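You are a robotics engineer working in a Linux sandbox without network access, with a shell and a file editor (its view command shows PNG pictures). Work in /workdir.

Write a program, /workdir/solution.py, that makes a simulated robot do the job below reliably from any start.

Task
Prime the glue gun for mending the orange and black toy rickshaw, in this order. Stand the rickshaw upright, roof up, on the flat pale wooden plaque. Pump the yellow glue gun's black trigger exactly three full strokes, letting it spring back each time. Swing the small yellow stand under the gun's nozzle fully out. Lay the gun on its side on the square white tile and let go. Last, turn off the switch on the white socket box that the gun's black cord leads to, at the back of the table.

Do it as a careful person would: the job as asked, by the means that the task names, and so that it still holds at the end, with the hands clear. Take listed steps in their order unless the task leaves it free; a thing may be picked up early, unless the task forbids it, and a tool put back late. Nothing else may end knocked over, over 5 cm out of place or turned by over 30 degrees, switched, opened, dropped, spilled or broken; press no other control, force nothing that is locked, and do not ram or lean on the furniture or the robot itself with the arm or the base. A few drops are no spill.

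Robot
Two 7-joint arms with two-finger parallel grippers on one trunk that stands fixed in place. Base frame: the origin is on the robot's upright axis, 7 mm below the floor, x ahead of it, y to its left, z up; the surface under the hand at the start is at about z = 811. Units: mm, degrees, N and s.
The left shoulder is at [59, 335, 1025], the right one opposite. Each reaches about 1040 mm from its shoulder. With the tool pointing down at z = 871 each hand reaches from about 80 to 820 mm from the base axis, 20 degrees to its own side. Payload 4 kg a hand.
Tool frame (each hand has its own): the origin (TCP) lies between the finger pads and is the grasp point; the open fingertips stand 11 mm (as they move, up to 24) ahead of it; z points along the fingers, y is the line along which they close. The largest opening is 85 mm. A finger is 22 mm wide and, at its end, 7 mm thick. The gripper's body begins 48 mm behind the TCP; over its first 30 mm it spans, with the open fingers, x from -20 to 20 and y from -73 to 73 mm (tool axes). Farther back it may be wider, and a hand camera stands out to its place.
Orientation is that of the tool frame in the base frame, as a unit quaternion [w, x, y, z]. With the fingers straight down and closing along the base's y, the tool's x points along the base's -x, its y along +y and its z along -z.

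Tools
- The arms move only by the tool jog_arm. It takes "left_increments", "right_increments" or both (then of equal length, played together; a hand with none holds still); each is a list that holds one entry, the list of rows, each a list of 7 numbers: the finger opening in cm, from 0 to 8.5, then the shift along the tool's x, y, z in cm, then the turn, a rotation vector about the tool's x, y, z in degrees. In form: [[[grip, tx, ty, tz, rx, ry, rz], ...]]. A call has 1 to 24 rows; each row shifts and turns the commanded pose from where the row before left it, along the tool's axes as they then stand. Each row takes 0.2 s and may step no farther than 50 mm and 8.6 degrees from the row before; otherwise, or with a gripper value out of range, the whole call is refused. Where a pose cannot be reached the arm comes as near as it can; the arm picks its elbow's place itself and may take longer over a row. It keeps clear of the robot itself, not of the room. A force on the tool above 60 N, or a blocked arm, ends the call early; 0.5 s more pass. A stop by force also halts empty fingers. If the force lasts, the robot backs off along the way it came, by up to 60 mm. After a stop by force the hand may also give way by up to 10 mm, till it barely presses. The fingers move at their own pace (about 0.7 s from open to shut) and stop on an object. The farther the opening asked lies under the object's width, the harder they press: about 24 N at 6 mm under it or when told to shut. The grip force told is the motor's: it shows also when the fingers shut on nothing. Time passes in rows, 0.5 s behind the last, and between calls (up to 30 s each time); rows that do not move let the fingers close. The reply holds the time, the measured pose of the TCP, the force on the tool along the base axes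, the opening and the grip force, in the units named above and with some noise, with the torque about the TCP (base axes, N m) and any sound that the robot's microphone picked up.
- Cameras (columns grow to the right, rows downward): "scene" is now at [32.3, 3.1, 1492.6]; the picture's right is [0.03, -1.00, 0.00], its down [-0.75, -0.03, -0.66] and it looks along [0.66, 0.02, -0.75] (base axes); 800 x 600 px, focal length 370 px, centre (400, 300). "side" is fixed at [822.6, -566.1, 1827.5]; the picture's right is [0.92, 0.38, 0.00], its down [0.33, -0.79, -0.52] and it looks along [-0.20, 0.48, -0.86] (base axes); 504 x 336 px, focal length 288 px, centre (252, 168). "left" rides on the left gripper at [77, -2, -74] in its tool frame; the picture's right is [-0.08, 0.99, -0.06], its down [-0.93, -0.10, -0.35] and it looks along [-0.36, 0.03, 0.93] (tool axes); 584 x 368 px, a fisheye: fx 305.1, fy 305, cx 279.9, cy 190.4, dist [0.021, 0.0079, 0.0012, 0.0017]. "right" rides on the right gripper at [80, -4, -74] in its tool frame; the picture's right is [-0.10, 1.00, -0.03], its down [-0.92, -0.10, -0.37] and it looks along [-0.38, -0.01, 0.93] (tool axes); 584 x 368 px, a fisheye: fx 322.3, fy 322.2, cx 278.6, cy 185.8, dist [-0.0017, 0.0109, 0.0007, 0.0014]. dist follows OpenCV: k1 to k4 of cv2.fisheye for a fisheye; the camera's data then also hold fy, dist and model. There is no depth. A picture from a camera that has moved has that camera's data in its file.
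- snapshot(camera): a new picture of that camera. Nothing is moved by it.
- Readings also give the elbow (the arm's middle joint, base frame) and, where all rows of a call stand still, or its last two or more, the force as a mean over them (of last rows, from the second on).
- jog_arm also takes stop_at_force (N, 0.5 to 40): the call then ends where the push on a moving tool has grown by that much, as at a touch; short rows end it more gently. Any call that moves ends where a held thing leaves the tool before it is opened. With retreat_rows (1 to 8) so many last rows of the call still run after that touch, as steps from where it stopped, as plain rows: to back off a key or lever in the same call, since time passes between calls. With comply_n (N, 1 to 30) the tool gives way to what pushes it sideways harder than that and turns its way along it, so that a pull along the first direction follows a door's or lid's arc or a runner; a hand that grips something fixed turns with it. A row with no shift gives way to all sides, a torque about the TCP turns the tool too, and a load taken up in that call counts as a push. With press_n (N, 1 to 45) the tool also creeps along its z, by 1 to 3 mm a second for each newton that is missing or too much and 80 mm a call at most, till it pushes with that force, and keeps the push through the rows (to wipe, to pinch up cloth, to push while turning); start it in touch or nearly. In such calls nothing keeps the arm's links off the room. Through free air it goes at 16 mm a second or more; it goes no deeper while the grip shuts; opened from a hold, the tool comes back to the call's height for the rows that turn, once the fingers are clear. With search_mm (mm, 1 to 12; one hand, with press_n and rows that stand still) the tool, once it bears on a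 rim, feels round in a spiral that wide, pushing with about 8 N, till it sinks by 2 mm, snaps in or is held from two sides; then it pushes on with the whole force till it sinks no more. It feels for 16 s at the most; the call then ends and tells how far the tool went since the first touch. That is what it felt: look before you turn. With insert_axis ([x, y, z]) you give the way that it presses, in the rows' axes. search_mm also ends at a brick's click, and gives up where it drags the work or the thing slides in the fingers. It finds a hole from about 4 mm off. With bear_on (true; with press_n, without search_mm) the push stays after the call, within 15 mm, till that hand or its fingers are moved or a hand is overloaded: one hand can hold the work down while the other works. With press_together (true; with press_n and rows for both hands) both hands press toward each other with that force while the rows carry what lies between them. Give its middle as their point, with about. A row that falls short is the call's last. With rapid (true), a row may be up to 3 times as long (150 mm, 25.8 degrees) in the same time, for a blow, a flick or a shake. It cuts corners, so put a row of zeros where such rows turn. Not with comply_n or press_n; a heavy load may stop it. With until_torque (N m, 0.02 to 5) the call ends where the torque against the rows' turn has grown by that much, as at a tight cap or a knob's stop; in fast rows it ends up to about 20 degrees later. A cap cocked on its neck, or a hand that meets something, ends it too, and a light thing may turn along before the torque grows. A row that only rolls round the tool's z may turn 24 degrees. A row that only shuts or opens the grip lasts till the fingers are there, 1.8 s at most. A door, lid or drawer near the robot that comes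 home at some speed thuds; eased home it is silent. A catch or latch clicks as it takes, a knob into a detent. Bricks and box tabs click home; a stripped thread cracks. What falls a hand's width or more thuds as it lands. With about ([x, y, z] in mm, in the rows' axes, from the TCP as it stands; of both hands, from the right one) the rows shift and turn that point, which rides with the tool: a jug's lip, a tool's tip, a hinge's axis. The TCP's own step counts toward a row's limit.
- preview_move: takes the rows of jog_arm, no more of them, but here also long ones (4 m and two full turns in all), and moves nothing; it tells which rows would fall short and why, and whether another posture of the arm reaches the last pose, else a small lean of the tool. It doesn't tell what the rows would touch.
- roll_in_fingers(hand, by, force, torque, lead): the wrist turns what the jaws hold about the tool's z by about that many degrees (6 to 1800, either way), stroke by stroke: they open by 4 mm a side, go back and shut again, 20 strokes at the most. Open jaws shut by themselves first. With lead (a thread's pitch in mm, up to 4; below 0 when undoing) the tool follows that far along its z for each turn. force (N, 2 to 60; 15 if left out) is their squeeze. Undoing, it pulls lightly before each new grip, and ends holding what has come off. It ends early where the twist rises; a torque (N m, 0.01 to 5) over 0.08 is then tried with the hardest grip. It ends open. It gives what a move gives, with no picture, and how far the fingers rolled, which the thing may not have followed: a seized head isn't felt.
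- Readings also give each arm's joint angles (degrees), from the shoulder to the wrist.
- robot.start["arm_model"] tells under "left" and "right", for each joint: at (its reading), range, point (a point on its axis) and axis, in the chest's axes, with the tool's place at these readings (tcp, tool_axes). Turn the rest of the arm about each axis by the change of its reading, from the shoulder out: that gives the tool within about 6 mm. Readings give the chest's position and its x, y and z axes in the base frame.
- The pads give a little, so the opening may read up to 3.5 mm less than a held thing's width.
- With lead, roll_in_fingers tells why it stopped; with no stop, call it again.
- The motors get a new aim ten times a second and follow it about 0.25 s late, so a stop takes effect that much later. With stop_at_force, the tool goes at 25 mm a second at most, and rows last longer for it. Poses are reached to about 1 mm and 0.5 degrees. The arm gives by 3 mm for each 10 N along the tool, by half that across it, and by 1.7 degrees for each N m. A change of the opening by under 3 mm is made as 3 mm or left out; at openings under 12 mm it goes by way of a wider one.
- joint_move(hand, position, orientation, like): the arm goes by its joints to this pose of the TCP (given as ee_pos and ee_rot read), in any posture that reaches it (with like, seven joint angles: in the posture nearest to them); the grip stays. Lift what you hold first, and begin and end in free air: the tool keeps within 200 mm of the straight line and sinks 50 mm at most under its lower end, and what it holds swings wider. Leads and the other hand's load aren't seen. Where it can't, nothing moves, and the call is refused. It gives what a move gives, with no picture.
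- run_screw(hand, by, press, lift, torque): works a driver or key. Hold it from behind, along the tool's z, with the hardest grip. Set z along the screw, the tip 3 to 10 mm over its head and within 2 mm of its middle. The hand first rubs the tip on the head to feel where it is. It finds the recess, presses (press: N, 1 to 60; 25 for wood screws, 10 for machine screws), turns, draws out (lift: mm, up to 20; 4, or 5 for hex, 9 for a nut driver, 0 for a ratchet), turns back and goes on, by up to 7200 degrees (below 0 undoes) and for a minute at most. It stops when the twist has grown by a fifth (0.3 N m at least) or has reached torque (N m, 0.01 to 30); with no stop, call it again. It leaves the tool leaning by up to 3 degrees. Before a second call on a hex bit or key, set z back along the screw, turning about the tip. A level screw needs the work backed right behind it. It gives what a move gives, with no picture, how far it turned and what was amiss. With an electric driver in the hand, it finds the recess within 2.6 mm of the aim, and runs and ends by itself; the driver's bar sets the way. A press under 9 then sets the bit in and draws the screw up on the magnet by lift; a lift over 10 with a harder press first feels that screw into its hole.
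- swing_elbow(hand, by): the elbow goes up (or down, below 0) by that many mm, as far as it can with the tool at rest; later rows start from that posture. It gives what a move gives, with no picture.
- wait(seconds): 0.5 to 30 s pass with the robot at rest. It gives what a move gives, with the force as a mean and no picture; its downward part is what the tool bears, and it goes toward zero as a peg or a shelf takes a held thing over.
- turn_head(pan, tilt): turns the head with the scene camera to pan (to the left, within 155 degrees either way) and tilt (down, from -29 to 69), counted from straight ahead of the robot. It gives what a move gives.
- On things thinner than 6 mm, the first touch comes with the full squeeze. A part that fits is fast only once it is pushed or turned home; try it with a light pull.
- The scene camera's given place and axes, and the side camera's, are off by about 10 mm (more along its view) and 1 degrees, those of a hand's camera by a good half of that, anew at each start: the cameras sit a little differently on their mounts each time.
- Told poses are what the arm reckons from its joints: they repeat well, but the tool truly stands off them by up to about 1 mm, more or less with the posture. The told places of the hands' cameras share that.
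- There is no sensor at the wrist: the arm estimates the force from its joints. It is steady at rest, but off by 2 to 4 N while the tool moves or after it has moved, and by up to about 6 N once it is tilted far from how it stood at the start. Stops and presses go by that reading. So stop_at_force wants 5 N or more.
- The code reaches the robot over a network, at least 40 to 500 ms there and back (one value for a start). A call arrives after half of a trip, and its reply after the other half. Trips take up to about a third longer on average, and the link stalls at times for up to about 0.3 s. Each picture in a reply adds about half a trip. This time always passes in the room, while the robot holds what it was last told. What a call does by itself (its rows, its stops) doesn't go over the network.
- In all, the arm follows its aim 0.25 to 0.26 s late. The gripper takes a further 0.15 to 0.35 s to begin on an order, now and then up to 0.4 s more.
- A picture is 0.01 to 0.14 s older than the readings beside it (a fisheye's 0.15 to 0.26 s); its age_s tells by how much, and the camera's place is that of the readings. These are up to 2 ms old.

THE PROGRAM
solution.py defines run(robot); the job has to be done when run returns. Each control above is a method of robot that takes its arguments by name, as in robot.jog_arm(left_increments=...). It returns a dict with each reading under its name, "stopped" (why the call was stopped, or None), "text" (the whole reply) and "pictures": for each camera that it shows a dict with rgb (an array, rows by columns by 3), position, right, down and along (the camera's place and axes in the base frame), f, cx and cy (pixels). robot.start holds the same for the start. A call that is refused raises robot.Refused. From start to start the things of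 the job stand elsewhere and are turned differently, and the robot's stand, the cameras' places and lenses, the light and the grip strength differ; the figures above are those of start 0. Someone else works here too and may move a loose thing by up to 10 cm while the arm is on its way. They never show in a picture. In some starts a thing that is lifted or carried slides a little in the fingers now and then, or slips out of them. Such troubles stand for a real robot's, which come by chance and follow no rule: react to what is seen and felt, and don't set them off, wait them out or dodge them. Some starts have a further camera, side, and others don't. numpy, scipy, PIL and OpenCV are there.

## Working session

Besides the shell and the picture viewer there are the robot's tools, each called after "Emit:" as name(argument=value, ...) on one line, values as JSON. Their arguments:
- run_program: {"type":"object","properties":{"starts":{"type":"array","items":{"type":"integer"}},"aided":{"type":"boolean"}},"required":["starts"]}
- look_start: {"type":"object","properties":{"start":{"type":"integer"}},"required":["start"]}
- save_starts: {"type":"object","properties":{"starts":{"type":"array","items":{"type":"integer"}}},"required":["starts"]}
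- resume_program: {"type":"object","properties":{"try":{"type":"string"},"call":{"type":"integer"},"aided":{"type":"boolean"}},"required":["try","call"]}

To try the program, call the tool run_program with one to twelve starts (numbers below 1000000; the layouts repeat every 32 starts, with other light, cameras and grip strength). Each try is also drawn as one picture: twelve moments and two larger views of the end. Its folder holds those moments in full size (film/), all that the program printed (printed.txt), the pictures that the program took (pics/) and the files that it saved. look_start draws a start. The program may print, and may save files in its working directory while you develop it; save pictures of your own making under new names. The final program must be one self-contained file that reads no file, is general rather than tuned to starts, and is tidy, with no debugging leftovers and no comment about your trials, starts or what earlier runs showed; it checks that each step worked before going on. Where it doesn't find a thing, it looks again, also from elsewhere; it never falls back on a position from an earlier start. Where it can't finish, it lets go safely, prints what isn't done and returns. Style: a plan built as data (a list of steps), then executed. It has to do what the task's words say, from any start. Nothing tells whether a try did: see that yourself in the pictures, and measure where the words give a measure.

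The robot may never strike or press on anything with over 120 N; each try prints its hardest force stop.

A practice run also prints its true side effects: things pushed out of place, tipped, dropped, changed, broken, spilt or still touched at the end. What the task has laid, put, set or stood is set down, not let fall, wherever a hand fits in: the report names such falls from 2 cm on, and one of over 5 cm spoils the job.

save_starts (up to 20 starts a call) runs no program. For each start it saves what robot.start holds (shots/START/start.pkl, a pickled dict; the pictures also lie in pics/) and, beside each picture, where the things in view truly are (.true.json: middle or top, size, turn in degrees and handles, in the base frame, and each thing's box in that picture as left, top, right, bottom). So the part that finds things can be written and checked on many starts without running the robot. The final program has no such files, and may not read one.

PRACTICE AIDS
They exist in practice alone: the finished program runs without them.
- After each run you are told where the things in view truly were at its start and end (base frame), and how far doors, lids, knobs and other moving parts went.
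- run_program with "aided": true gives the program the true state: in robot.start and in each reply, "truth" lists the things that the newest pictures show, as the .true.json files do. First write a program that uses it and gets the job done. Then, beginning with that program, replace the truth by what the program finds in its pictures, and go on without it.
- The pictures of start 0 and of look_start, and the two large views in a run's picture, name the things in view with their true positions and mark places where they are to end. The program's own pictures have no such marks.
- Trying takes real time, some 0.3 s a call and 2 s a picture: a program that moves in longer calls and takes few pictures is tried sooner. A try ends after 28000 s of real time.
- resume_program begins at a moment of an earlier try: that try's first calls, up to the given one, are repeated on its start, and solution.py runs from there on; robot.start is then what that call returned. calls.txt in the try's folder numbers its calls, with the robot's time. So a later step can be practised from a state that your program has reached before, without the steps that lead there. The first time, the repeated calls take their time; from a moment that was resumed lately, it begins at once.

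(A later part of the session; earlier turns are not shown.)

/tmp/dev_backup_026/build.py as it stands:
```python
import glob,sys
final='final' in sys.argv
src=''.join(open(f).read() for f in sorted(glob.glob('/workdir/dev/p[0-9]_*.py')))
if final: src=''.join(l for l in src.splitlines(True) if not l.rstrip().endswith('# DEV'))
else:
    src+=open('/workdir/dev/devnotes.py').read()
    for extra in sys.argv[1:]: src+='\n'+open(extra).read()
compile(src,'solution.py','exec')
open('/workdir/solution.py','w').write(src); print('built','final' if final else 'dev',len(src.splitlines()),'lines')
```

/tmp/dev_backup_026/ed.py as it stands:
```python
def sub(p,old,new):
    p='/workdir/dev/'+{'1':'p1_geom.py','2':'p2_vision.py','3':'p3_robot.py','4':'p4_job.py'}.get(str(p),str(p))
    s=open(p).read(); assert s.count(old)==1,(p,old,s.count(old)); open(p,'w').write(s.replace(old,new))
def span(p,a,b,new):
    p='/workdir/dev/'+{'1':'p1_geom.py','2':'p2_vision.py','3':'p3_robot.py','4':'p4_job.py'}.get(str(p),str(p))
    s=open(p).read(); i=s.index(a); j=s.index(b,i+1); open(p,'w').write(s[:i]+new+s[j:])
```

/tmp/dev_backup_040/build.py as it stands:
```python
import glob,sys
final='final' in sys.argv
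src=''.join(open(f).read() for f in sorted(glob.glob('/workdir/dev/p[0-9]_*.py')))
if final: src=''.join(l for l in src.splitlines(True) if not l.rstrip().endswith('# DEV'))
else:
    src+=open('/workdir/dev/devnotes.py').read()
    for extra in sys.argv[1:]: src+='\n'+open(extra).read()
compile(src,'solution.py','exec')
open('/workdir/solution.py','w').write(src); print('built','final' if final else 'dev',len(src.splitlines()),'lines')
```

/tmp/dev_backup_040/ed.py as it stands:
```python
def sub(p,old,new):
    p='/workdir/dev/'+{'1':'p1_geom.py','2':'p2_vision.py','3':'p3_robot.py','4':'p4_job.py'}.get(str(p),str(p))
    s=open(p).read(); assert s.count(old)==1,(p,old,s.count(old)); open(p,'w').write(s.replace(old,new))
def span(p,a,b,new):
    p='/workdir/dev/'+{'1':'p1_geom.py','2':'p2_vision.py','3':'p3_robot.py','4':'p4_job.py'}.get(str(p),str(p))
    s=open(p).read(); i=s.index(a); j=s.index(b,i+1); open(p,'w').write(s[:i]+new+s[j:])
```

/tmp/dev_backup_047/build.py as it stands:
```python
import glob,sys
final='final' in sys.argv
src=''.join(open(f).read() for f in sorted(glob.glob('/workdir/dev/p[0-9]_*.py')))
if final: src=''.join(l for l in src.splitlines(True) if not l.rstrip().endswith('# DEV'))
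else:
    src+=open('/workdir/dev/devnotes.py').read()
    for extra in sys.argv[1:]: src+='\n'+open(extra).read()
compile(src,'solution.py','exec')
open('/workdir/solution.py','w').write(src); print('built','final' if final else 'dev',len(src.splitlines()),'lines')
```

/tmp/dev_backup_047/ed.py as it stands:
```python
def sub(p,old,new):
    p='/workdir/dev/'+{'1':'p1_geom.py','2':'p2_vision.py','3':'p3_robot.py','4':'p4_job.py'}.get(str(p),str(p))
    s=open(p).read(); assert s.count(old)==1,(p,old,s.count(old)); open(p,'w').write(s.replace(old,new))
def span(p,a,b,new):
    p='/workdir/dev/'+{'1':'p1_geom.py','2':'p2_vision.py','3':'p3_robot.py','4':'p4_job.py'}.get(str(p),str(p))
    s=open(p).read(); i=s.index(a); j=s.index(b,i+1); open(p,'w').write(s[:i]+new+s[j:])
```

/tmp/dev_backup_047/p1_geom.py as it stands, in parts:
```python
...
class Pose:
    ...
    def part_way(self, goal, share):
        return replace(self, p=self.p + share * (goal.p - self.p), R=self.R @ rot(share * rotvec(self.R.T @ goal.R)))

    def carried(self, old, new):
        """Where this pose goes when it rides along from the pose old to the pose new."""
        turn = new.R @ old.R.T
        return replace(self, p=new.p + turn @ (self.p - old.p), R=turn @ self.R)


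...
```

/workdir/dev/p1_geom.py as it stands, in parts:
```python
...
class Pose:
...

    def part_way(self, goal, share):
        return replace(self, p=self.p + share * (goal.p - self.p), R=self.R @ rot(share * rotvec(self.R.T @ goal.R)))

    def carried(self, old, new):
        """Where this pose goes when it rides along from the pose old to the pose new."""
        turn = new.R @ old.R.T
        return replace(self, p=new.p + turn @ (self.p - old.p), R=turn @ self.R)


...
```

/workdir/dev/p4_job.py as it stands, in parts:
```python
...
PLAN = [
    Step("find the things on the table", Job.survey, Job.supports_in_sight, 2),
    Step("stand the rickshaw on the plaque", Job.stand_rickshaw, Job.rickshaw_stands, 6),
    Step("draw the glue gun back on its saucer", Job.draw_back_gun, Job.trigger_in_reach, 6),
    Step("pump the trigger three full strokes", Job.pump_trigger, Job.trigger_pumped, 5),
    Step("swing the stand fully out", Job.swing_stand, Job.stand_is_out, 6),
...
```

Emit:
run_program(starts=[1000,1002,1007,1008,1009,1010,1011,1012,1016,1017])

```text
start 1000: the program ran to its end; ended at 328 s after 166 calls; force stops 0; side effects: none; picture: runs/047_start1000/film.png
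truly, at the start (base frame, mm): toy rickshaw middle [927.0, 282.0, 775.0], turned 173.0 degrees; wooden plaque middle [696.0, 343.0, 752.0], turned -4.0 degrees; glue gun trigger middle [848.0, -1.0, 766.0], slid to -0.0 (shut 0.0, open 14.0); glue gun stand middle [907.0, -51.0, 775.0], turned to 0.0 degrees (shut 0.0, open 80.0); glue gun middle [870.0, 2.0, 767.0], turned -31.0 degrees; ceramic tile middle [527.0, 53.0, 749.0], turned 116.0 degrees; socket switch middle [806.0, -524.0, 795.0], turned to 10.0 degrees (shut -10.0, open 10.0); clay pot middle [616.0, -275.0, 779.0], turned -129.0 degrees; glue gun cord middle [651.0, -163.0, 752.0]; front axle middle [667.0, -183.0, 758.0], turned to 0.0 degrees (shut 0.0, open 360.0); toy truck middle [682.0, -154.0, 770.0], turned -117.0 degrees; rear axle middle [697.0, -123.0, 758.0], turned to 0.0 degrees (shut 0.0, open 360.0); gift card middle [503.0, -622.0, 806.0], its own corners [[507.0, -550.0, 805.0], [437.0, -651.0, 805.0], [498.0, -694.0, 805.0], [568.0, -591.0, 805.0]], 100% lying open
truly, at the end (base frame, mm): toy rickshaw middle [695.0, 343.0, 787.0], turned 177.0 degrees; wooden plaque middle [696.0, 343.0, 752.0], turned -4.0 degrees; glue gun trigger middle [536.0, 57.0, 766.0], slid to -0.0 (shut 0.0, open 14.0); glue gun stand middle [472.0, 40.0, 766.0], turned to 80.0 degrees (shut 0.0, open 80.0); glue gun middle [528.0, 37.0, 765.0], turned -150.0 degrees; ceramic tile middle [527.0, 55.0, 749.0], turned 115.0 degrees; socket switch middle [805.0, -523.0, 795.0], turned to -10.0 degrees (shut -10.0, open 10.0); gift card middle [503.0, -622.0, 806.0], its own corners [[507.0, -550.0, 805.0], [437.0, -651.0, 805.0], [498.0, -694.0, 805.0], [568.0, -591.0, 805.0]], 100% lying open
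truly, parts that move: glue gun trigger slides from 0 (shut) to 14 (open) mm: -0 at the start, -0 to 13.7 on the way, -0 at the end; glue gun stand turns from 0 (shut) to 80 (open) degrees: 0 at the start, 0 to 80 on the way, 80 at the end; socket switch turns from -10 (shut) to 10 (open) degrees: 10 at the start, -10 to 10 on the way, -10 at the end; front axle turns from 0 (shut) to 360 (open) degrees: 0 at the start, 0 to 0 on the way, 0 at the end; rear axle turns from 0 (shut) to 360 (open) degrees: 0 at the start, 0 to 0 on the way, 0 at the end; spray bottle trigger turns from 0 (shut) to 20 (open) degrees: -0 at the start, -0 to -0 on the way, -0 at the end
All steps done.

start 1002: the program ran to its end; ended at 368 s after 200 calls; force stops 0; side effects: none; picture: runs/047_start1002/film.png
truly, at the start (base frame, mm): toy rickshaw middle [959.0, 329.0, 838.0], turned -81.0 degrees; wooden plaque middle [829.0, 427.0, 813.0], turned 5.0 degrees; glue gun trigger middle [859.0, 11.0, 828.0], slid to -0.0 (shut 0.0, open 15.0); glue gun stand middle [922.0, -43.0, 838.0], turned to 0.0 degrees (shut 0.0, open 80.0); glue gun middle [882.0, 14.0, 829.0], turned -31.0 degrees; ceramic tile middle [551.0, 159.0, 810.0], turned 109.0 degrees; socket switch middle [817.0, -551.0, 859.0], turned to 10.0 degrees (shut -10.0, open 10.0); clay pot middle [611.0, -285.0, 842.0], turned -128.0 degrees; front axle middle [666.0, -186.0, 819.0], turned to 0.0 degrees (shut 0.0, open 360.0); glue gun cord middle [661.0, -190.0, 813.0]; toy truck middle [681.0, -155.0, 832.0], turned -116.0 degrees; rear axle middle [697.0, -122.0, 819.0], turned to 0.0 degrees (shut 0.0, open 360.0)
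truly, at the end (base frame, mm): toy rickshaw middle [831.0, 425.0, 850.0], turned 2.0 degrees; wooden plaque middle [829.0, 427.0, 813.0], turned 5.0 degrees; glue gun trigger middle [561.0, 159.0, 827.0], slid to -0.0 (shut 0.0, open 15.0); glue gun stand middle [502.0, 120.0, 828.0], turned to 80.0 degrees (shut 0.0, open 80.0); glue gun middle [560.0, 135.0, 826.0], turned -132.0 degrees; ceramic tile middle [552.0, 163.0, 810.0], turned 109.0 degrees; socket switch middle [816.0, -550.0, 859.0], turned to -10.0 degrees (shut -10.0, open 10.0); gift card middle [491.0, -658.0, 871.0], its own corners [[496.0, -581.0, 869.0], [421.0, -691.0, 869.0], [487.0, -736.0, 869.0], [562.0, -626.0, 869.0]], 100% lying open
truly, parts that move: glue gun trigger slides from 0 (shut) to 15 (open) mm: -0 at the start, -0 to 14.7 on the way, -0 at the end; glue gun stand turns from 0 (shut) to 80 (open) degrees: 0 at the start, 0 to 80 on the way, 80 at the end; socket switch turns from -10 (shut) to 10 (open) degrees: 10 at the start, -10 to 10 on the way, -10 at the end; front axle turns from 0 (shut) to 360 (open) degrees: 0 at the start, 0 to 0 on the way, 0 at the end; rear axle turns from 0 (shut) to 360 (open) degrees: 0 at the start, 0 to 0 on the way, 0 at the end; spray bottle trigger turns from 0 (shut) to 20 (open) degrees: -0 at the start, -0 to -0 on the way, -0 at the end
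swing the stand fully out: the left hand stopped on its way: stopped in row 3 (left hand): the held thing left the tool; the commanded pose is now the measured one
All steps done.

start 1007: the program ran to its end; ended at 263 s after 147 calls; force stops 0; side effects: none; picture: runs/047_start1007/film.png
truly, at the start (base frame, mm): toy rickshaw middle [542.0, 315.0, 754.0], turned -141.0 degrees; wooden plaque middle [357.0, 208.0, 731.0], turned -112.0 degrees; glue gun trigger middle [637.0, 42.0, 745.0], slid to -0.0 (shut 0.0, open 14.0); glue gun stand middle [713.0, 42.0, 754.0], turned to 0.0 degrees (shut 0.0, open 80.0); glue gun middle [651.0, 58.0, 746.0], turned 9.0 degrees; ceramic tile middle [415.0, -175.0, 728.0], turned -172.0 degrees; socket switch middle [939.0, -378.0, 774.0], turned to 10.0 degrees (shut -10.0, open 10.0); toy truck middle [609.0, -180.0, 749.0], turned -76.0 degrees; rear axle middle [601.0, -147.0, 737.0], turned to 0.0 degrees (shut 0.0, open 360.0); front axle middle [617.0, -210.0, 737.0], turned to 0.0 degrees (shut 0.0, open 360.0); glue gun cord middle [615.0, -217.0, 731.0]; red paint jar middle [715.0, 129.0, 743.0], turned -116.0 degrees; toy wheel middle [711.0, 232.0, 728.0], turned -88.0 degrees; yellow paint jar middle [709.0, 99.0, 743.0], turned -148.0 degrees; clay pot middle [637.0, -313.0, 758.0], turned -88.0 degrees; toy wheel middle [722.0, 248.0, 728.0], turned -63.0 degrees
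truly, at the end (base frame, mm): toy rickshaw middle [360.0, 210.0, 766.0], turned -112.0 degrees; wooden plaque middle [357.0, 206.0, 731.0], turned -112.0 degrees; glue gun trigger middle [419.0, -168.0, 745.0], slid to -0.0 (shut 0.0, open 14.0); glue gun stand middle [382.0, -222.0, 745.0], turned to 80.0 degrees (shut 0.0, open 80.0); glue gun middle [426.0, -189.0, 744.0], turned -110.0 degrees; ceramic tile middle [414.0, -175.0, 728.0], turned -171.0 degrees; socket switch middle [938.0, -378.0, 774.0], turned to -10.0 degrees (shut -10.0, open 10.0)
truly, parts that move: glue gun trigger slides from 0 (shut) to 14 (open) mm: -0 at the start, -0 to 13.5 on the way, -0 at the end; glue gun stand turns from 0 (shut) to 80 (open) degrees: 0 at the start, 0 to 80 on the way, 80 at the end; socket switch turns from -10 (shut) to 10 (open) degrees: 10 at the start, -10 to 10 on the way, -10 at the end; rear axle turns from 0 (shut) to 360 (open) degrees: 0 at the start, 0 to 0 on the way, 0 at the end; front axle turns from 0 (shut) to 360 (open) degrees: 0 at the start, 0 to 0 on the way, 0 at the end; spray bottle trigger turns from 0 (shut) to 20 (open) degrees: -0 at the start, -0 to -0 on the way, -0 at the end
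All steps done.

start 1008: the program ran to its end; ended at 373 s after 177 calls; force stops 0; side effects: none; picture: runs/047_start1008/film.png
truly, at the start (base frame, mm): toy rickshaw middle [511.0, 406.0, 734.0], turned 179.0 degrees; wooden plaque middle [328.0, 460.0, 712.0], turned 123.0 degrees; glue gun trigger middle [578.0, 126.0, 725.0], slid to -0.0 (shut 0.0, open 13.0); glue gun stand middle [652.0, 127.0, 734.0], turned to 0.0 degrees (shut 0.0, open 80.0); glue gun middle [592.0, 142.0, 727.0], turned 10.0 degrees; ceramic tile middle [339.0, 17.0, 709.0], turned 102.0 degrees; socket switch middle [876.0, -278.0, 753.0], turned to 10.0 degrees (shut -10.0, open 10.0); toy truck middle [554.0, -89.0, 729.0], turned -76.0 degrees; rear axle middle [546.0, -57.0, 717.0], turned to 0.0 degrees (shut 0.0, open 360.0); front axle middle [562.0, -118.0, 717.0], turned to 0.0 degrees (shut 0.0, open 360.0); glue gun cord middle [565.0, -126.0, 712.0]; toy wheel middle [543.0, 428.0, 714.0], turned 170.0 degrees; clay pot middle [583.0, -217.0, 738.0], turned -88.0 degrees; toy wheel middle [648.0, 311.0, 709.0], turned -88.0 degrees; toy wheel middle [658.0, 326.0, 709.0], turned -63.0 degrees; toy wheel middle [670.0, 311.0, 709.0], turned -38.0 degrees
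truly, at the end (base frame, mm): toy rickshaw middle [326.0, 463.0, 745.0], turned 151.0 degrees; wooden plaque middle [328.0, 460.0, 712.0], turned 123.0 degrees; glue gun trigger middle [341.0, 24.0, 725.0], slid to -0.0 (shut 0.0, open 13.0); glue gun stand middle [306.0, -28.0, 725.0], turned to 80.0 degrees (shut 0.0, open 80.0); glue gun middle [348.0, 4.0, 725.0], turned -109.0 degrees; ceramic tile middle [337.0, 18.0, 709.0], turned 103.0 degrees; socket switch middle [875.0, -278.0, 753.0], turned to -10.0 degrees (shut -10.0, open 10.0); toy wheel middle [364.0, 467.0, 725.0], turned 132.0 degrees
truly, parts that move: glue gun trigger slides from 0 (shut) to 13 (open) mm: -0 at the start, -0 to 13.1 on the way, -0 at the end; glue gun stand turns from 0 (shut) to 80 (open) degrees: 0 at the start, 0 to 80 on the way, 80 at the end; socket switch turns from -10 (shut) to 10 (open) degrees: 10 at the start, -10 to 10 on the way, -10 at the end; rear axle turns from 0 (shut) to 360 (open) degrees: 0 at the start, 0 to 0 on the way, 0 at the end; front axle turns from 0 (shut) to 360 (open) degrees: 0 at the start, 0 to 0 on the way, 0 at the end; spray bottle trigger turns from 0 (shut) to 20 (open) degrees: -0 at the start, -0 to -0 on the way, -0 at the end
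All steps done.

start 1009: the program ran to its end; ended at 331 s after 165 calls; force stops 0; side effects: none; picture: runs/047_start1009/film.png
truly, at the start (base frame, mm): toy rickshaw middle [589.0, 467.0, 737.0], turned 36.0 degrees; wooden plaque middle [438.0, 436.0, 715.0], turned -7.0 degrees; glue gun trigger middle [641.0, 46.0, 728.0], slid to -0.0 (shut 0.0, open 13.0); glue gun stand middle [714.0, 43.0, 737.0], turned to 0.0 degrees (shut 0.0, open 80.0); glue gun middle [655.0, 61.0, 730.0], turned 7.0 degrees; ceramic tile middle [425.0, 148.0, 712.0], turned -29.0 degrees; socket switch middle [921.0, -369.0, 756.0], turned to 10.0 degrees (shut -10.0, open 10.0); toy wheel middle [577.0, 431.0, 717.0], turned 27.0 degrees; toy wheel middle [718.0, 227.0, 712.0], turned -90.0 degrees; toy wheel middle [729.0, 242.0, 712.0], turned -65.0 degrees; toy wheel middle [739.0, 226.0, 712.0], turned -40.0 degrees; red paint jar middle [719.0, 127.0, 727.0], turned -118.0 degrees; newspaper middle [780.0, 312.0, 710.0], its own corners [[673.0, 473.0, 731.0], [642.0, 159.0, 715.0], [897.0, 141.0, 709.0], [919.0, 466.0, 713.0]], 100% lying open; yellow paint jar middle [712.0, 98.0, 727.0], turned -150.0 degrees; orange paint jar middle [750.0, 132.0, 727.0], turned -125.0 degrees; blue paint jar middle [742.0, 103.0, 727.0], turned -160.0 degrees
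truly, at the end (base frame, mm): toy rickshaw middle [438.0, 436.0, 748.0], turned -8.0 degrees; wooden plaque middle [438.0, 436.0, 715.0], turned -7.0 degrees; glue gun trigger middle [433.0, 159.0, 728.0], slid to -0.0 (shut 0.0, open 13.0); glue gun stand middle [403.0, 104.0, 728.0], turned to 80.0 degrees (shut 0.0, open 80.0); glue gun middle [441.0, 140.0, 727.0], turned -104.0 degrees; ceramic tile middle [422.0, 150.0, 712.0], turned -28.0 degrees; socket switch middle [920.0, -369.0, 756.0], turned to -10.0 degrees (shut -10.0, open 10.0); toy wheel middle [403.0, 419.0, 728.0], turned -30.0 degrees
truly, parts that move: glue gun trigger slides from 0 (shut) to 13 (open) mm: -0 at the start, -0 to 13.1 on the way, -0 at the end; glue gun stand turns from 0 (shut) to 80 (open) degrees: 0 at the start, 0 to 80 on the way, 80 at the end; socket switch turns from -10 (shut) to 10 (open) degrees: 10 at the start, -10 to 10 on the way, -10 at the end; rear axle turns from 0 (shut) to 360 (open) degrees: 0 at the start, 0 to 0 on the way, 0 at the end; front axle turns from 0 (shut) to 360 (open) degrees: 0 at the start, 0 to 0 on the way, 0 at the end; spray bottle trigger turns from 0 (shut) to 20 (open) degrees: -0 at the start, -0 to -0 on the way, -0 at the end
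All steps done.

start 1010: the program ran to its end; ended at 305 s after 169 calls; force stops 0; side effects: none; picture: runs/047_start1010/film.png
truly, at the start (base frame, mm): toy rickshaw middle [563.0, 577.0, 830.0], turned -180.0 degrees; wooden plaque middle [327.0, 486.0, 804.0], turned -68.0 degrees; glue gun trigger middle [665.0, 51.0, 820.0], slid to -0.0 (shut 0.0, open 15.0); glue gun stand middle [748.0, 43.0, 830.0], turned to 0.0 degrees (shut 0.0, open 80.0); glue gun middle [682.0, 67.0, 821.0], turned 4.0 degrees; ceramic tile middle [398.0, 206.0, 802.0], turned 83.0 degrees; socket switch middle [953.0, -440.0, 852.0], turned to 10.0 degrees (shut -10.0, open 10.0); rear axle middle [607.0, -152.0, 811.0], turned to 0.0 degrees (shut 0.0, open 360.0); toy truck middle [612.0, -189.0, 825.0], turned -81.0 degrees
truly, at the end (base frame, mm): toy rickshaw middle [327.0, 489.0, 843.0], turned 110.0 degrees; wooden plaque middle [327.0, 486.0, 804.0], turned -68.0 degrees; glue gun trigger middle [402.0, 215.0, 820.0], slid to -0.0 (shut 0.0, open 15.0); glue gun stand middle [358.0, 160.0, 820.0], turned to 80.0 degrees (shut 0.0, open 80.0); glue gun middle [408.0, 192.0, 819.0], turned -114.0 degrees; ceramic tile middle [399.0, 211.0, 802.0], turned 83.0 degrees; socket switch middle [952.0, -440.0, 852.0], turned to -10.0 degrees (shut -10.0, open 10.0); toy wheel middle [363.0, 463.0, 820.0], turned 95.0 degrees
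truly, parts that move: glue gun trigger slides from 0 (shut) to 15 (open) mm: -0 at the start, -0 to 14.8 on the way, -0 at the end; glue gun stand turns from 0 (shut) to 80 (open) degrees: 0 at the start, 0 to 80 on the way, 80 at the end; socket switch turns from -10 (shut) to 10 (open) degrees: 10 at the start, -10 to 10 on the way, -10 at the end; rear axle turns from 0 (shut) to 360 (open) degrees: 0 at the start, 0 to 0 on the way, 0 at the end; front axle turns from 0 (shut) to 360 (open) degrees: 0 at the start, 0 to 0 on the way, 0 at the end; spray bottle trigger turns from 0 (shut) to 20 (open) degrees: -0 at the start, -0 to -0 on the way, -0 at the end
All steps done.

start 1011: the program ran to its end; ended at 317 s after 165 calls; force stops 0; side effects: none; picture: runs/047_start1011/film.png
truly, at the start (base frame, mm): toy rickshaw middle [505.0, 366.0, 806.0], turned 137.0 degrees; wooden plaque middle [366.0, 356.0, 782.0], turned 78.0 degrees; glue gun trigger middle [658.0, 161.0, 796.0], slid to -0.0 (shut 0.0, open 14.0); glue gun stand middle [739.0, 155.0, 806.0], turned to 0.0 degrees (shut 0.0, open 80.0); glue gun middle [675.0, 177.0, 798.0], turned 5.0 degrees; ceramic tile middle [376.0, 189.0, 779.0], turned 43.0 degrees; socket switch middle [947.0, -309.0, 827.0], turned to 10.0 degrees (shut -10.0, open 10.0); toy wheel middle [547.0, 360.0, 784.0], turned 125.0 degrees; toy truck middle [612.0, -73.0, 801.0], turned -80.0 degrees; rear axle middle [606.0, -37.0, 788.0], turned to 0.0 degrees (shut 0.0, open 360.0); front axle middle [617.0, -106.0, 788.0], turned to 0.0 degrees (shut 0.0, open 360.0); glue gun cord middle [615.0, -113.0, 782.0]; clay pot middle [631.0, -216.0, 811.0], turned -92.0 degrees; yellow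 paint jar middle [739.0, 216.0, 795.0], turned -152.0 degrees; red paint jar middle [748.0, 247.0, 795.0], turned -120.0 degrees; toy wheel middle [752.0, 357.0, 778.0], turned -92.0 degrees
truly, at the end (base frame, mm): toy rickshaw middle [367.0, 362.0, 819.0], turned 77.0 degrees; wooden plaque middle [366.0, 356.0, 782.0], turned 78.0 degrees; glue gun trigger middle [382.0, 198.0, 798.0], slid to -0.0 (shut 0.0, open 14.0); glue gun stand middle [340.0, 143.0, 798.0], turned to 80.0 degrees (shut 0.0, open 80.0); glue gun middle [389.0, 176.0, 798.0], turned -113.0 degrees; ceramic tile middle [377.0, 191.0, 779.0], turned 43.0 degrees; socket switch middle [946.0, -309.0, 827.0], turned to -10.0 degrees (shut -10.0, open 10.0); toy wheel middle [383.0, 323.0, 797.0], turned -71.0 degrees
truly, parts that move: glue gun trigger slides from 0 (shut) to 14 (open) mm: -0 at the start, -0 to 14.4 on the way, -0 at the end; glue gun stand turns from 0 (shut) to 80 (open) degrees: 0 at the start, 0 to 80 on the way, 80 at the end; socket switch turns from -10 (shut) to 10 (open) degrees: 10 at the start, -10 to 10 on the way, -10 at the end; rear axle turns from 0 (shut) to 360 (open) degrees: 0 at the start, 0 to 0 on the way, 0 at the end; front axle turns from 0 (shut) to 360 (open) degrees: 0 at the start, 0 to 0 on the way, 0 at the end; spray bottle trigger turns from 0 (shut) to 20 (open) degrees: -0 at the start, -0 to -0 on the way, -0 at the end
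All steps done.

start 1012: the program ran to its end; ended at 383 s after 195 calls; force stops 0; side effects: none; picture: runs/047_start1012/film.png
truly, at the start (base frame, mm): toy rickshaw middle [499.0, 486.0, 853.0], turned 3.0 degrees; wooden plaque middle [243.0, 475.0, 827.0], turned 32.0 degrees; glue gun trigger middle [589.0, 77.0, 843.0], slid to -0.0 (shut 0.0, open 15.0); glue gun stand middle [674.0, 76.0, 853.0], turned to 0.0 degrees (shut 0.0, open 80.0); glue gun middle [605.0, 95.0, 845.0], turned 9.0 degrees; ceramic tile middle [331.0, -108.0, 825.0], turned -141.0 degrees; socket switch middle [924.0, -394.0, 875.0], turned to 10.0 degrees (shut -10.0, open 10.0); rear axle middle [548.0, -134.0, 834.0], turned to 0.0 degrees (shut 0.0, open 360.0); toy truck middle [557.0, -171.0, 848.0], turned -76.0 degrees; glue gun cord middle [542.0, -203.0, 828.0]; front axle middle [565.0, -205.0, 834.0], turned to 0.0 degrees (shut 0.0, open 360.0); clay pot middle [588.0, -319.0, 858.0], turned -88.0 degrees; clay saucer middle [697.0, 55.0, 828.0], turned -88.0 degrees; yellow paint jar middle [669.0, 139.0, 841.0], turned -148.0 degrees; toy wheel middle [464.0, 459.0, 830.0], turned -1.0 degrees; red paint jar middle [677.0, 173.0, 841.0], turned -116.0 degrees
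truly, at the end (base frame, mm): toy rickshaw middle [242.0, 475.0, 866.0], turned -14.0 degrees; wooden plaque middle [243.0, 475.0, 827.0], turned 32.0 degrees; glue gun trigger middle [336.0, -98.0, 843.0], slid to -0.0 (shut 0.0, open 15.0); glue gun stand middle [294.0, -157.0, 843.0], turned to 80.0 degrees (shut 0.0, open 80.0); glue gun middle [344.0, -121.0, 841.0], turned -111.0 degrees; ceramic tile middle [328.0, -107.0, 825.0], turned -142.0 degrees; socket switch middle [923.0, -394.0, 875.0], turned to -10.0 degrees (shut -10.0, open 10.0); toy wheel middle [201.0, 459.0, 843.0], turned -42.0 degrees; clay pot middle [588.0, -319.0, 858.0], turned -88.0 degrees
truly, parts that move: glue gun trigger slides from 0 (shut) to 15 (open) mm: -0 at the start, -0 to 15.1 on the way, -0 at the end; glue gun stand turns from 0 (shut) to 80 (open) degrees: 0 at the start, 0 to 80 on the way, 80 at the end; socket switch turns from -10 (shut) to 10 (open) degrees: 10 at the start, -10 to 10 on the way, -10 at the end; rear axle turns from 0 (shut) to 360 (open) degrees: 0 at the start, 0 to 0 on the way, 0 at the end; front axle turns from 0 (shut) to 360 (open) degrees: 0 at the start, 0 to 0 on the way, 0 at the end; spray bottle trigger turns from 0 (shut) to 20 (open) degrees: -0 at the start, -0 to -0 on the way, -0 at the end
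All steps done.

start 1016: the program ran to its end; ended at 331 s after 153 calls; force stops 0; side effects: none; picture: runs/047_start1016/film.png
truly, at the start (base frame, mm): toy rickshaw middle [549.0, 500.0, 756.0], turned 120.0 degrees; wooden plaque middle [329.0, 252.0, 733.0], turned 88.0 degrees; glue gun trigger middle [620.0, 15.0, 747.0], slid to -0.0 (shut 0.0, open 13.0); glue gun stand middle [694.0, 4.0, 756.0], turned to 0.0 degrees (shut 0.0, open 80.0); glue gun middle [636.0, 29.0, 749.0], turned 1.0 degrees; ceramic tile middle [378.0, -162.0, 731.0], turned -98.0 degrees; socket switch middle [852.0, -439.0, 776.0], turned to 10.0 degrees (shut -10.0, open 10.0); clay pot middle [568.0, -331.0, 760.0], turned -97.0 degrees; front axle middle [563.0, -228.0, 739.0], turned to 0.0 degrees (shut 0.0, open 360.0); toy truck middle [560.0, -197.0, 751.0], turned -85.0 degrees; glue gun cord middle [562.0, -233.0, 734.0]; rear axle middle [557.0, -164.0, 739.0], turned to 0.0 degrees (shut 0.0, open 360.0); bead bowl middle [823.0, -237.0, 747.0], turned -97.0 degrees; glue gun plug middle [854.0, -365.0, 773.0], turned -97.0 degrees; toy wheel middle [720.0, 189.0, 730.0], turned -97.0 degrees; red paint jar middle [709.0, 88.0, 746.0], turned -125.0 degrees
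truly, at the end (base frame, mm): toy rickshaw middle [327.0, 253.0, 768.0], turned -95.0 degrees; wooden plaque middle [329.0, 252.0, 733.0], turned 88.0 degrees; glue gun trigger middle [384.0, -154.0, 747.0], slid to -0.0 (shut 0.0, open 13.0); glue gun stand middle [340.0, -200.0, 747.0], turned to 80.0 degrees (shut 0.0, open 80.0); glue gun middle [388.0, -175.0, 747.0], turned -119.0 degrees; ceramic tile middle [377.0, -161.0, 731.0], turned -97.0 degrees; socket switch middle [851.0, -439.0, 776.0], turned to -10.0 degrees (shut -10.0, open 10.0)
truly, parts that move: glue gun trigger slides from 0 (shut) to 13 (open) mm: -0 at the start, -0 to 13.3 on the way, -0 at the end; glue gun stand turns from 0 (shut) to 80 (open) degrees: 0 at the start, 0 to 80 on the way, 80 at the end; socket switch turns from -10 (shut) to 10 (open) degrees: 10 at the start, -10 to 10 on the way, -10 at the end; front axle turns from 0 (shut) to 360 (open) degrees: 0 at the start, 0 to 0 on the way, 0 at the end; rear axle turns from 0 (shut) to 360 (open) degrees: 0 at the start, 0 to 0 on the way, 0 at the end; steel box lid turns from 0 (shut) to 105 (open) degrees: -0 at the start, -0 to -0 on the way, -0 at the end; spray bottle trigger turns from 0 (shut) to 20 (open) degrees: -0 at the start, -0 to -0 on the way, -0 at the end
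All steps done.

start 1017: the program ran to its end; ended at 288 s after 151 calls; force stops 0; side effects: none; picture: runs/047_start1017/film.png
truly, at the start (base frame, mm): toy rickshaw middle [508.0, 512.0, 841.0], turned 163.0 degrees; wooden plaque middle [280.0, 249.0, 815.0], turned 149.0 degrees; glue gun trigger middle [625.0, 25.0, 831.0], slid to -0.0 (shut 0.0, open 15.0); glue gun stand middle [709.0, 14.0, 841.0], turned to 0.0 degrees (shut 0.0, open 80.0); glue gun middle [644.0, 41.0, 833.0], turned 1.0 degrees; ceramic tile middle [282.0, 56.0, 813.0], turned -67.0 degrees; socket switch middle [894.0, -484.0, 863.0], turned to 10.0 degrees (shut -10.0, open 10.0); toy truck middle [561.0, -215.0, 836.0], turned -84.0 degrees; rear axle middle [557.0, -177.0, 822.0], turned to 0.0 degrees (shut 0.0, open 360.0); glue gun cord middle [545.0, -248.0, 816.0]; front axle middle [565.0, -250.0, 822.0], turned to 0.0 degrees (shut 0.0, open 360.0); clay pot middle [572.0, -365.0, 846.0], turned -96.0 degrees; toy wheel middle [550.0, 526.0, 818.0], turned 156.0 degrees; toy wheel middle [736.0, 223.0, 812.0], turned -96.0 degrees; toy wheel middle [750.0, 239.0, 812.0], turned -71.0 degrees; toy wheel middle [760.0, 219.0, 812.0], turned -46.0 degrees
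truly, at the end (base frame, mm): toy rickshaw middle [279.0, 260.0, 854.0], turned -99.0 degrees; wooden plaque middle [280.0, 249.0, 815.0], turned 149.0 degrees; glue gun trigger middle [291.0, 62.0, 831.0], slid to -0.0 (shut 0.0, open 15.0); glue gun stand middle [258.0, -3.0, 831.0], turned to 80.0 degrees (shut 0.0, open 80.0); glue gun middle [301.0, 40.0, 830.0], turned -103.0 degrees; ceramic tile middle [281.0, 56.0, 813.0], turned -67.0 degrees; socket switch middle [893.0, -484.0, 863.0], turned to -10.0 degrees (shut -10.0, open 10.0); toy wheel middle [259.0, 299.0, 831.0], turned -110.0 degrees; clay pot middle [572.0, -365.0, 846.0], turned -96.0 degrees; glue gun cord middle [503.0, -216.0, 818.0]
truly, parts that move: glue gun trigger slides from 0 (shut) to 15 (open) mm: -0 at the start, -0 to 15 on the way, -0 at the end; glue gun stand turns from 0 (shut) to 80 (open) degrees: 0 at the start, 0 to 80 on the way, 80 at the end; socket switch turns from -10 (shut) to 10 (open) degrees: 10 at the start, -10 to 10 on the way, -10 at the end; rear axle turns from 0 (shut) to 360 (open) degrees: 0 at the start, 0 to 0 on the way, 0 at the end; front axle turns from 0 (shut) to 360 (open) degrees: 0 at the start, 0 to 0 on the way, 0 at the end; spray bottle trigger turns from 0 (shut) to 20 (open) degrees: -0 at the start, -0 to -0 on the way, -0 at the end
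All steps done.
```

```bash
cd /workdir && ls runs/047_start1017/pics/*.png | sed 's/.*\///' | tr '\n' ' '; echo; sed -n '38,62p' runs/047_start1017/calls.txt | cut -c1-110; awk '/===== stand/{f=1} /===== draw/{f=0} f' runs/040_start25/log.txt | grep -v " view" | cut -c1-150 | tail -16
```

```text
000_left.png 000_right.png 000_scene.png 000_side.png 009_scene.png 011_left.png 014_left.png 016_left.png 020_right.png 023_right.png 025_right.png 030_scene.png 033_left.png 036_scene.png 038_left.png 041_scene.png 043_left.png 046_left.png 047_scene.png 049_left.png 056_left.png 057_scene.png 063_left.png 064_scene.png 071_left.png 072_scene.png 074_left.png 085_left.png 086_scene.png 088_left.png 089_scene.png 091_left.png 099_left.png 107_left.png 114_left.png 117_left.png 118_scene.png 120_left.png 127_right.png 128_left.png 136_right.png 137_left.png 141_left.png 142_scene.png 144_right.png 157_left.png 158_scene.png 162_scene.png 164_right.png 165_right.png 167_right.png 169_right.png 177_right.png 
38 85.1 s jog_arm
39 85.2 s snapshot
40 88.5 s jog_arm
41 90.3 s jog_arm
42 91.5 s jog_arm
43 96.5 s jog_arm
44 96.6 s snapshot
45 96.8 s snapshot
46 102.2 s jog_arm
47 103.4 s jog_arm
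48 104.8 s jog_arm
49 106.8 s jog_arm
50 106.9 s snapshot
51 107.0 s snapshot
52 111.8 s jog_arm
53 115.0 s joint_move
54 119.8 s jog_arm
55 121.5 s jog_arm
56 121.6 s snapshot
57 121.8 s snapshot
58 123.6 s jog_arm
59 123.7 s snapshot
60 127.0 s jog_arm
61 128.8 s jog_arm
62 129.8 s jog_arm
  88.6   mv l [528. 504. 860.] h -17 l 3 err 0.6 0.2 F [-1.8 -0.9 -0.5] w 75.3 0.0 q [-38, 39, -30, 93, 26, 52, 16] 
  90.4   mv l [528. 504. 860.] h -17 l 3 err 0.4 0.1 F [-1.9 -1.   0. ] w 53.7 62.6 q [-38, 39, -30, 93, 25, 52, 16] 
  91.6   mv l [529. 505. 887.] h -17 l 3 err 0.5 0.0 F [ 0.2 -0.3 -2.3] w 53.7 62.6 q [-39, 37, -31, 92, 24, 55, 17] 
  96.7   mv l [296. 238. 882.] h -31 l 5 err 1.9 0.2 F [-0.1  0.5  0. ] w 53.7 63.2 q [-11, 11, -43, 135, 21, 38, -17] 
  96.7 FOLLOW rickshaw 0.77 [278.9 251.4 861.1] yaw 147.9 tilt 6.6
  96.7 FOLLOW plaque 0.86 [279.4 250.8 814.6] yaw 148.4 tilt 0.0
  98.3   mv l [299. 237. 887.] h -31 l 4 err 1.1 0.3 F [-0.6 -0.5 -2.4] w 53.7 62.8 q [-11, 13, -43, 132, 20, 42, -16] 
  99.3   mv l [298. 237. 879.] h -31 l 4 err 0.9 0.0 F [-0.5 -1.  -0.8] w 53.7 62.3 q [-10, 14, -42, 132, 22, 40, -18] 
 101.2   mv l [298. 237. 875.] h -31 l 4 err 6.2 0.3 F [-1.7 -1.6  0. ] w 53.7 63.2 q [-9, 15, -42, 132, 22, 40, -19] stopped in row 6 (left hand): th
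 102.6   mv l [298. 237. 875.] h -31 l 4 err 0.1 0.0 F [-1.6 -1.6 -0.3] w 72.3 0.0 q [-9, 15, -42, 132, 22, 40, -19] 
 104.6   mv l [ 297.  228. 1006.] h -31 l 5 err 1.1 0.1 F [ 1.  -1.  -2.5] w 72.3 0.1 q [-18, -3, -44, 116, 3, 67, 4] 
 104.6 FOLLOW rickshaw 0.92 [280.4 248.6 859.6] yaw 148.2 tilt 3.5
 104.6 FOLLOW plaque 0.85 [278.8 250.5 814.2] yaw 149.3 tilt 0.0
 104.6 locate plaque left [0.16, 0.11, 0.03, 0.02, 0.01, 0.01]
 104.6 locate plaque scene [0.24, 0.0, 0.02, 0.0, 0.01, 0.0]
 104.6   -> [278.8 250.5 814.2] yaw 149.3 tilt 0.0
```

```bash
cd /workdir/dev && python3 - <<'E'
from ed import *
span(1,'    def part_way(self','    def carried(self','')
E
cat > hook_two.py <<'E'
del PLAN[2:]
E
cd .. && python3 dev/build.py dev/hook_two.py && python3 - <<'E'
import cv2,numpy as np
d='/workdir/runs/047_start1017/pics/'
cv2.imwrite('/tmp/a.png',np.hstack([cv2.imread(d+f) for f in('056_left.png','063_left.png')]))
E
```

```text
built dev 1544 lines
```

Emit:
run_program(starts=[1017], aided=true)

```text
start 1017: the program ran to its end; ended at 116 s after 51 calls; force stops 0; side effects: none; picture: runs/048_start1017/film.png
truly, at the start (base frame, mm): toy rickshaw middle [508.0, 512.0, 841.0], turned 163.0 degrees; wooden plaque middle [280.0, 249.0, 815.0], turned 149.0 degrees; glue gun trigger middle [625.0, 25.0, 831.0], slid to -0.0 (shut 0.0, open 15.0); glue gun stand middle [709.0, 14.0, 841.0], turned to 0.0 degrees (shut 0.0, open 80.0); glue gun middle [644.0, 41.0, 833.0], turned 1.0 degrees; ceramic tile middle [282.0, 56.0, 813.0], turned -67.0 degrees; socket switch middle [894.0, -484.0, 863.0], turned to 10.0 degrees (shut -10.0, open 10.0); toy truck middle [561.0, -215.0, 836.0], turned -84.0 degrees; rear axle middle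 [557.0, -177.0, 822.0], turned to 0.0 degrees (shut 0.0, open 360.0); glue gun cord middle [545.0, -248.0, 816.0]; front axle middle [565.0, -250.0, 822.0], turned to 0.0 degrees (shut 0.0, open 360.0); clay pot middle [572.0, -365.0, 846.0], turned -96.0 degrees; toy wheel middle [550.0, 526.0, 818.0], turned 156.0 degrees; toy wheel middle [736.0, 223.0, 812.0], turned -96.0 degrees; toy wheel middle [750.0, 239.0, 812.0], turned -71.0 degrees; toy wheel middle [760.0, 219.0, 812.0], turned -46.0 degrees
truly, at the end (base frame, mm): toy rickshaw middle [280.0, 260.0, 854.0], turned -100.0 degrees; wooden plaque middle [280.0, 249.0, 815.0], turned 149.0 degrees; glue gun trigger middle [625.0, 25.0, 831.0], slid to -0.0 (shut 0.0, open 15.0); glue gun stand middle [709.0, 14.0, 841.0], turned to 0.0 degrees (shut 0.0, open 80.0); glue gun middle [644.0, 41.0, 833.0], turned 1.0 degrees; ceramic tile middle [282.0, 56.0, 813.0], turned -67.0 degrees; socket switch middle [894.0, -484.0, 863.0], turned to 10.0 degrees (shut -10.0, open 10.0); toy wheel middle [261.0, 300.0, 831.0], turned -109.0 degrees; clay pot middle [572.0, -365.0, 846.0], turned -96.0 degrees
truly, parts that move: glue gun trigger slides from 0 (shut) to 15 (open) mm: -0 at the start, -0 to -0 on the way, -0 at the end; glue gun stand turns from 0 (shut) to 80 (open) degrees: 0 at the start, 0 to 0 on the way, 0 at the end; socket switch turns from -10 (shut) to 10 (open) degrees: 10 at the start, 10 to 10 on the way, 10 at the end; rear axle turns from 0 (shut) to 360 (open) degrees: 0 at the start, 0 to 0 on the way, 0 at the end; front axle turns from 0 (shut) to 360 (open) degrees: 0 at the start, 0 to 0 on the way, 0 at the end
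All steps done.
```

```bash
cd /workdir && grep -E "SEEK plaque" runs/048_start1017/log.txt; awk '/===== stand/{f=1} f' runs/048_start1017/log.txt | grep -v " view" | cut -c1-170 | tail -24
```

```text
  74.5 SEEK plaque [280.3 250.4 814.4] yaw 149.3 tilt 0.0 ERR [ 0.3  1.4 -0.6] 0.3
  80.7 locate rickshaw left [0.83, 0.62, 0.0, 0.0, 0.0, 0.0]
  80.7 SEEK rickshaw [507.2 513.2 841. ] yaw 163.7 tilt 3.5 ERR [-0.8  1.2 -0. ] 0.7
  83.5   mv l [525. 499. 987.] h -16 l 3 err 0.6 0.3 F [ 0.9 -0.7  1.6] w 75.2 0.0 q [-38, 30, -32, 82, 20, 71, 19] 
  83.5 FOLLOW rickshaw 0.99 [508.6 512.5 841.5] yaw 163.7 tilt 3.8 ERR [0.6 0.5 0.5] 0.7
  85.6   mv l [527. 503. 908.] h -16 l 4 err 0.9 0.4 F [ 1.1 -0.3  1.1] w 75.2 0.1 q [-38, 34, -30, 91, 23, 57, 17] 
  85.6 FOLLOW rickshaw 1.0 [509.5 512.  843.1] yaw 163.5 tilt 3.5 ERR [ 1.5 -0.   2.1] 0.5
  89.0   mv l [529. 505. 858.] h -16 l 4 err 0.4 0.4 F [0.6 1.  0.5] w 75.2 0.0 q [-38, 39, -29, 94, 26, 50, 15] 
  90.8   mv l [529. 505. 859.] h -16 l 4 err 0.3 0.0 F [0.7 0.9 1. ] w 53.5 62.4 q [-38, 39, -29, 94, 25, 50, 15] 
  92.0       TRUE toy rickshaw [508.0, 511.0, 868.0] 163.0 5
  92.0   mv l [529. 505. 886.] h -16 l 4 err 0.4 0.0 F [0.4 0.9 0.3] w 53.5 63.2 q [-39, 36, -30, 92, 24, 54, 16] 
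  97.0       TRUE toy rickshaw [277.0, 252.0, 866.0] 149.0 6
  97.0   mv l [296. 240. 883.] h -30 l 5 err 1.5 0.4 F [0.6 1.1 0.1] w 53.5 62.8 q [-13, 11, -43, 135, 20, 37, -15] 
  97.0 FOLLOW rickshaw 0.75 [275.4 251.3 870.3] yaw 156.3 tilt 17.9 ERR [-1.6 -0.7  4.3] 7.3
  97.0 FOLLOW plaque 0.98 [280.5 250.2 814.2] yaw 149.1 tilt 0.0 ERR [ 0.5  1.2 -0.8] 0.1
 102.7       TRUE toy rickshaw [279.0, 254.0, 863.0] -97.0 19
 102.7   mv l [282. 270. 885.] h 84 l 17 err 0.7 0.2 F [ 1.  -0.1  2.2] w 53.5 62.4 q [19, 12, -18, 134, 25, 47, -140] 
 103.8   mv l [282. 270. 882.] h 84 l 17 err 4.6 0.1 F [1.5 0.1 4.1] w 53.5 62.7 q [19, 12, -18, 134, 26, 46, -140] stopped in row 2 (left hand): the force on the tool ch
 105.4       TRUE toy rickshaw [280.0, 260.0, 854.0] -100.0 5
 105.4   mv l [282. 270. 882.] h 84 l 17 err 0.1 0.0 F [1.3 0.  3.5] w 73.5 0.1 q [19, 12, -18, 134, 26, 46, -141] 
 107.4   mv l [ 277.  232. 1007.] h 84 l 17 err 0.9 0.1 F [ 0.2 -0.4  1.8] w 73.5 0.0 q [21, 0, -21, 117, 14, 73, -131] 
 107.4 FOLLOW rickshaw 0.98 [280.7 259.7 857.9] yaw -98.9 tilt 4.1 ERR [ 0.7 -0.3  3.9] 1.1
 107.4 FOLLOW plaque 0.96 [281.5 249.7 814.3] yaw 149.3 tilt 0.0 ERR [ 1.5  0.7 -0.7] 0.3
 112.5   mv l [ 300.  460. 1131.] h -30 l 10 err 0.9 0.4 F [0.8 0.7 2.1] w 85.0 0.2 q [25, -19, 35, 104, 14, 83, 38] 
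 115.6   mv l [ 300.  460. 1130.] h -30 l 10 err 0.4 0.1 F [0.3 1.5 1.9] w 85.0 0.1 q [-24, -13, 3, 103, 1, 80, 57] unwound
```

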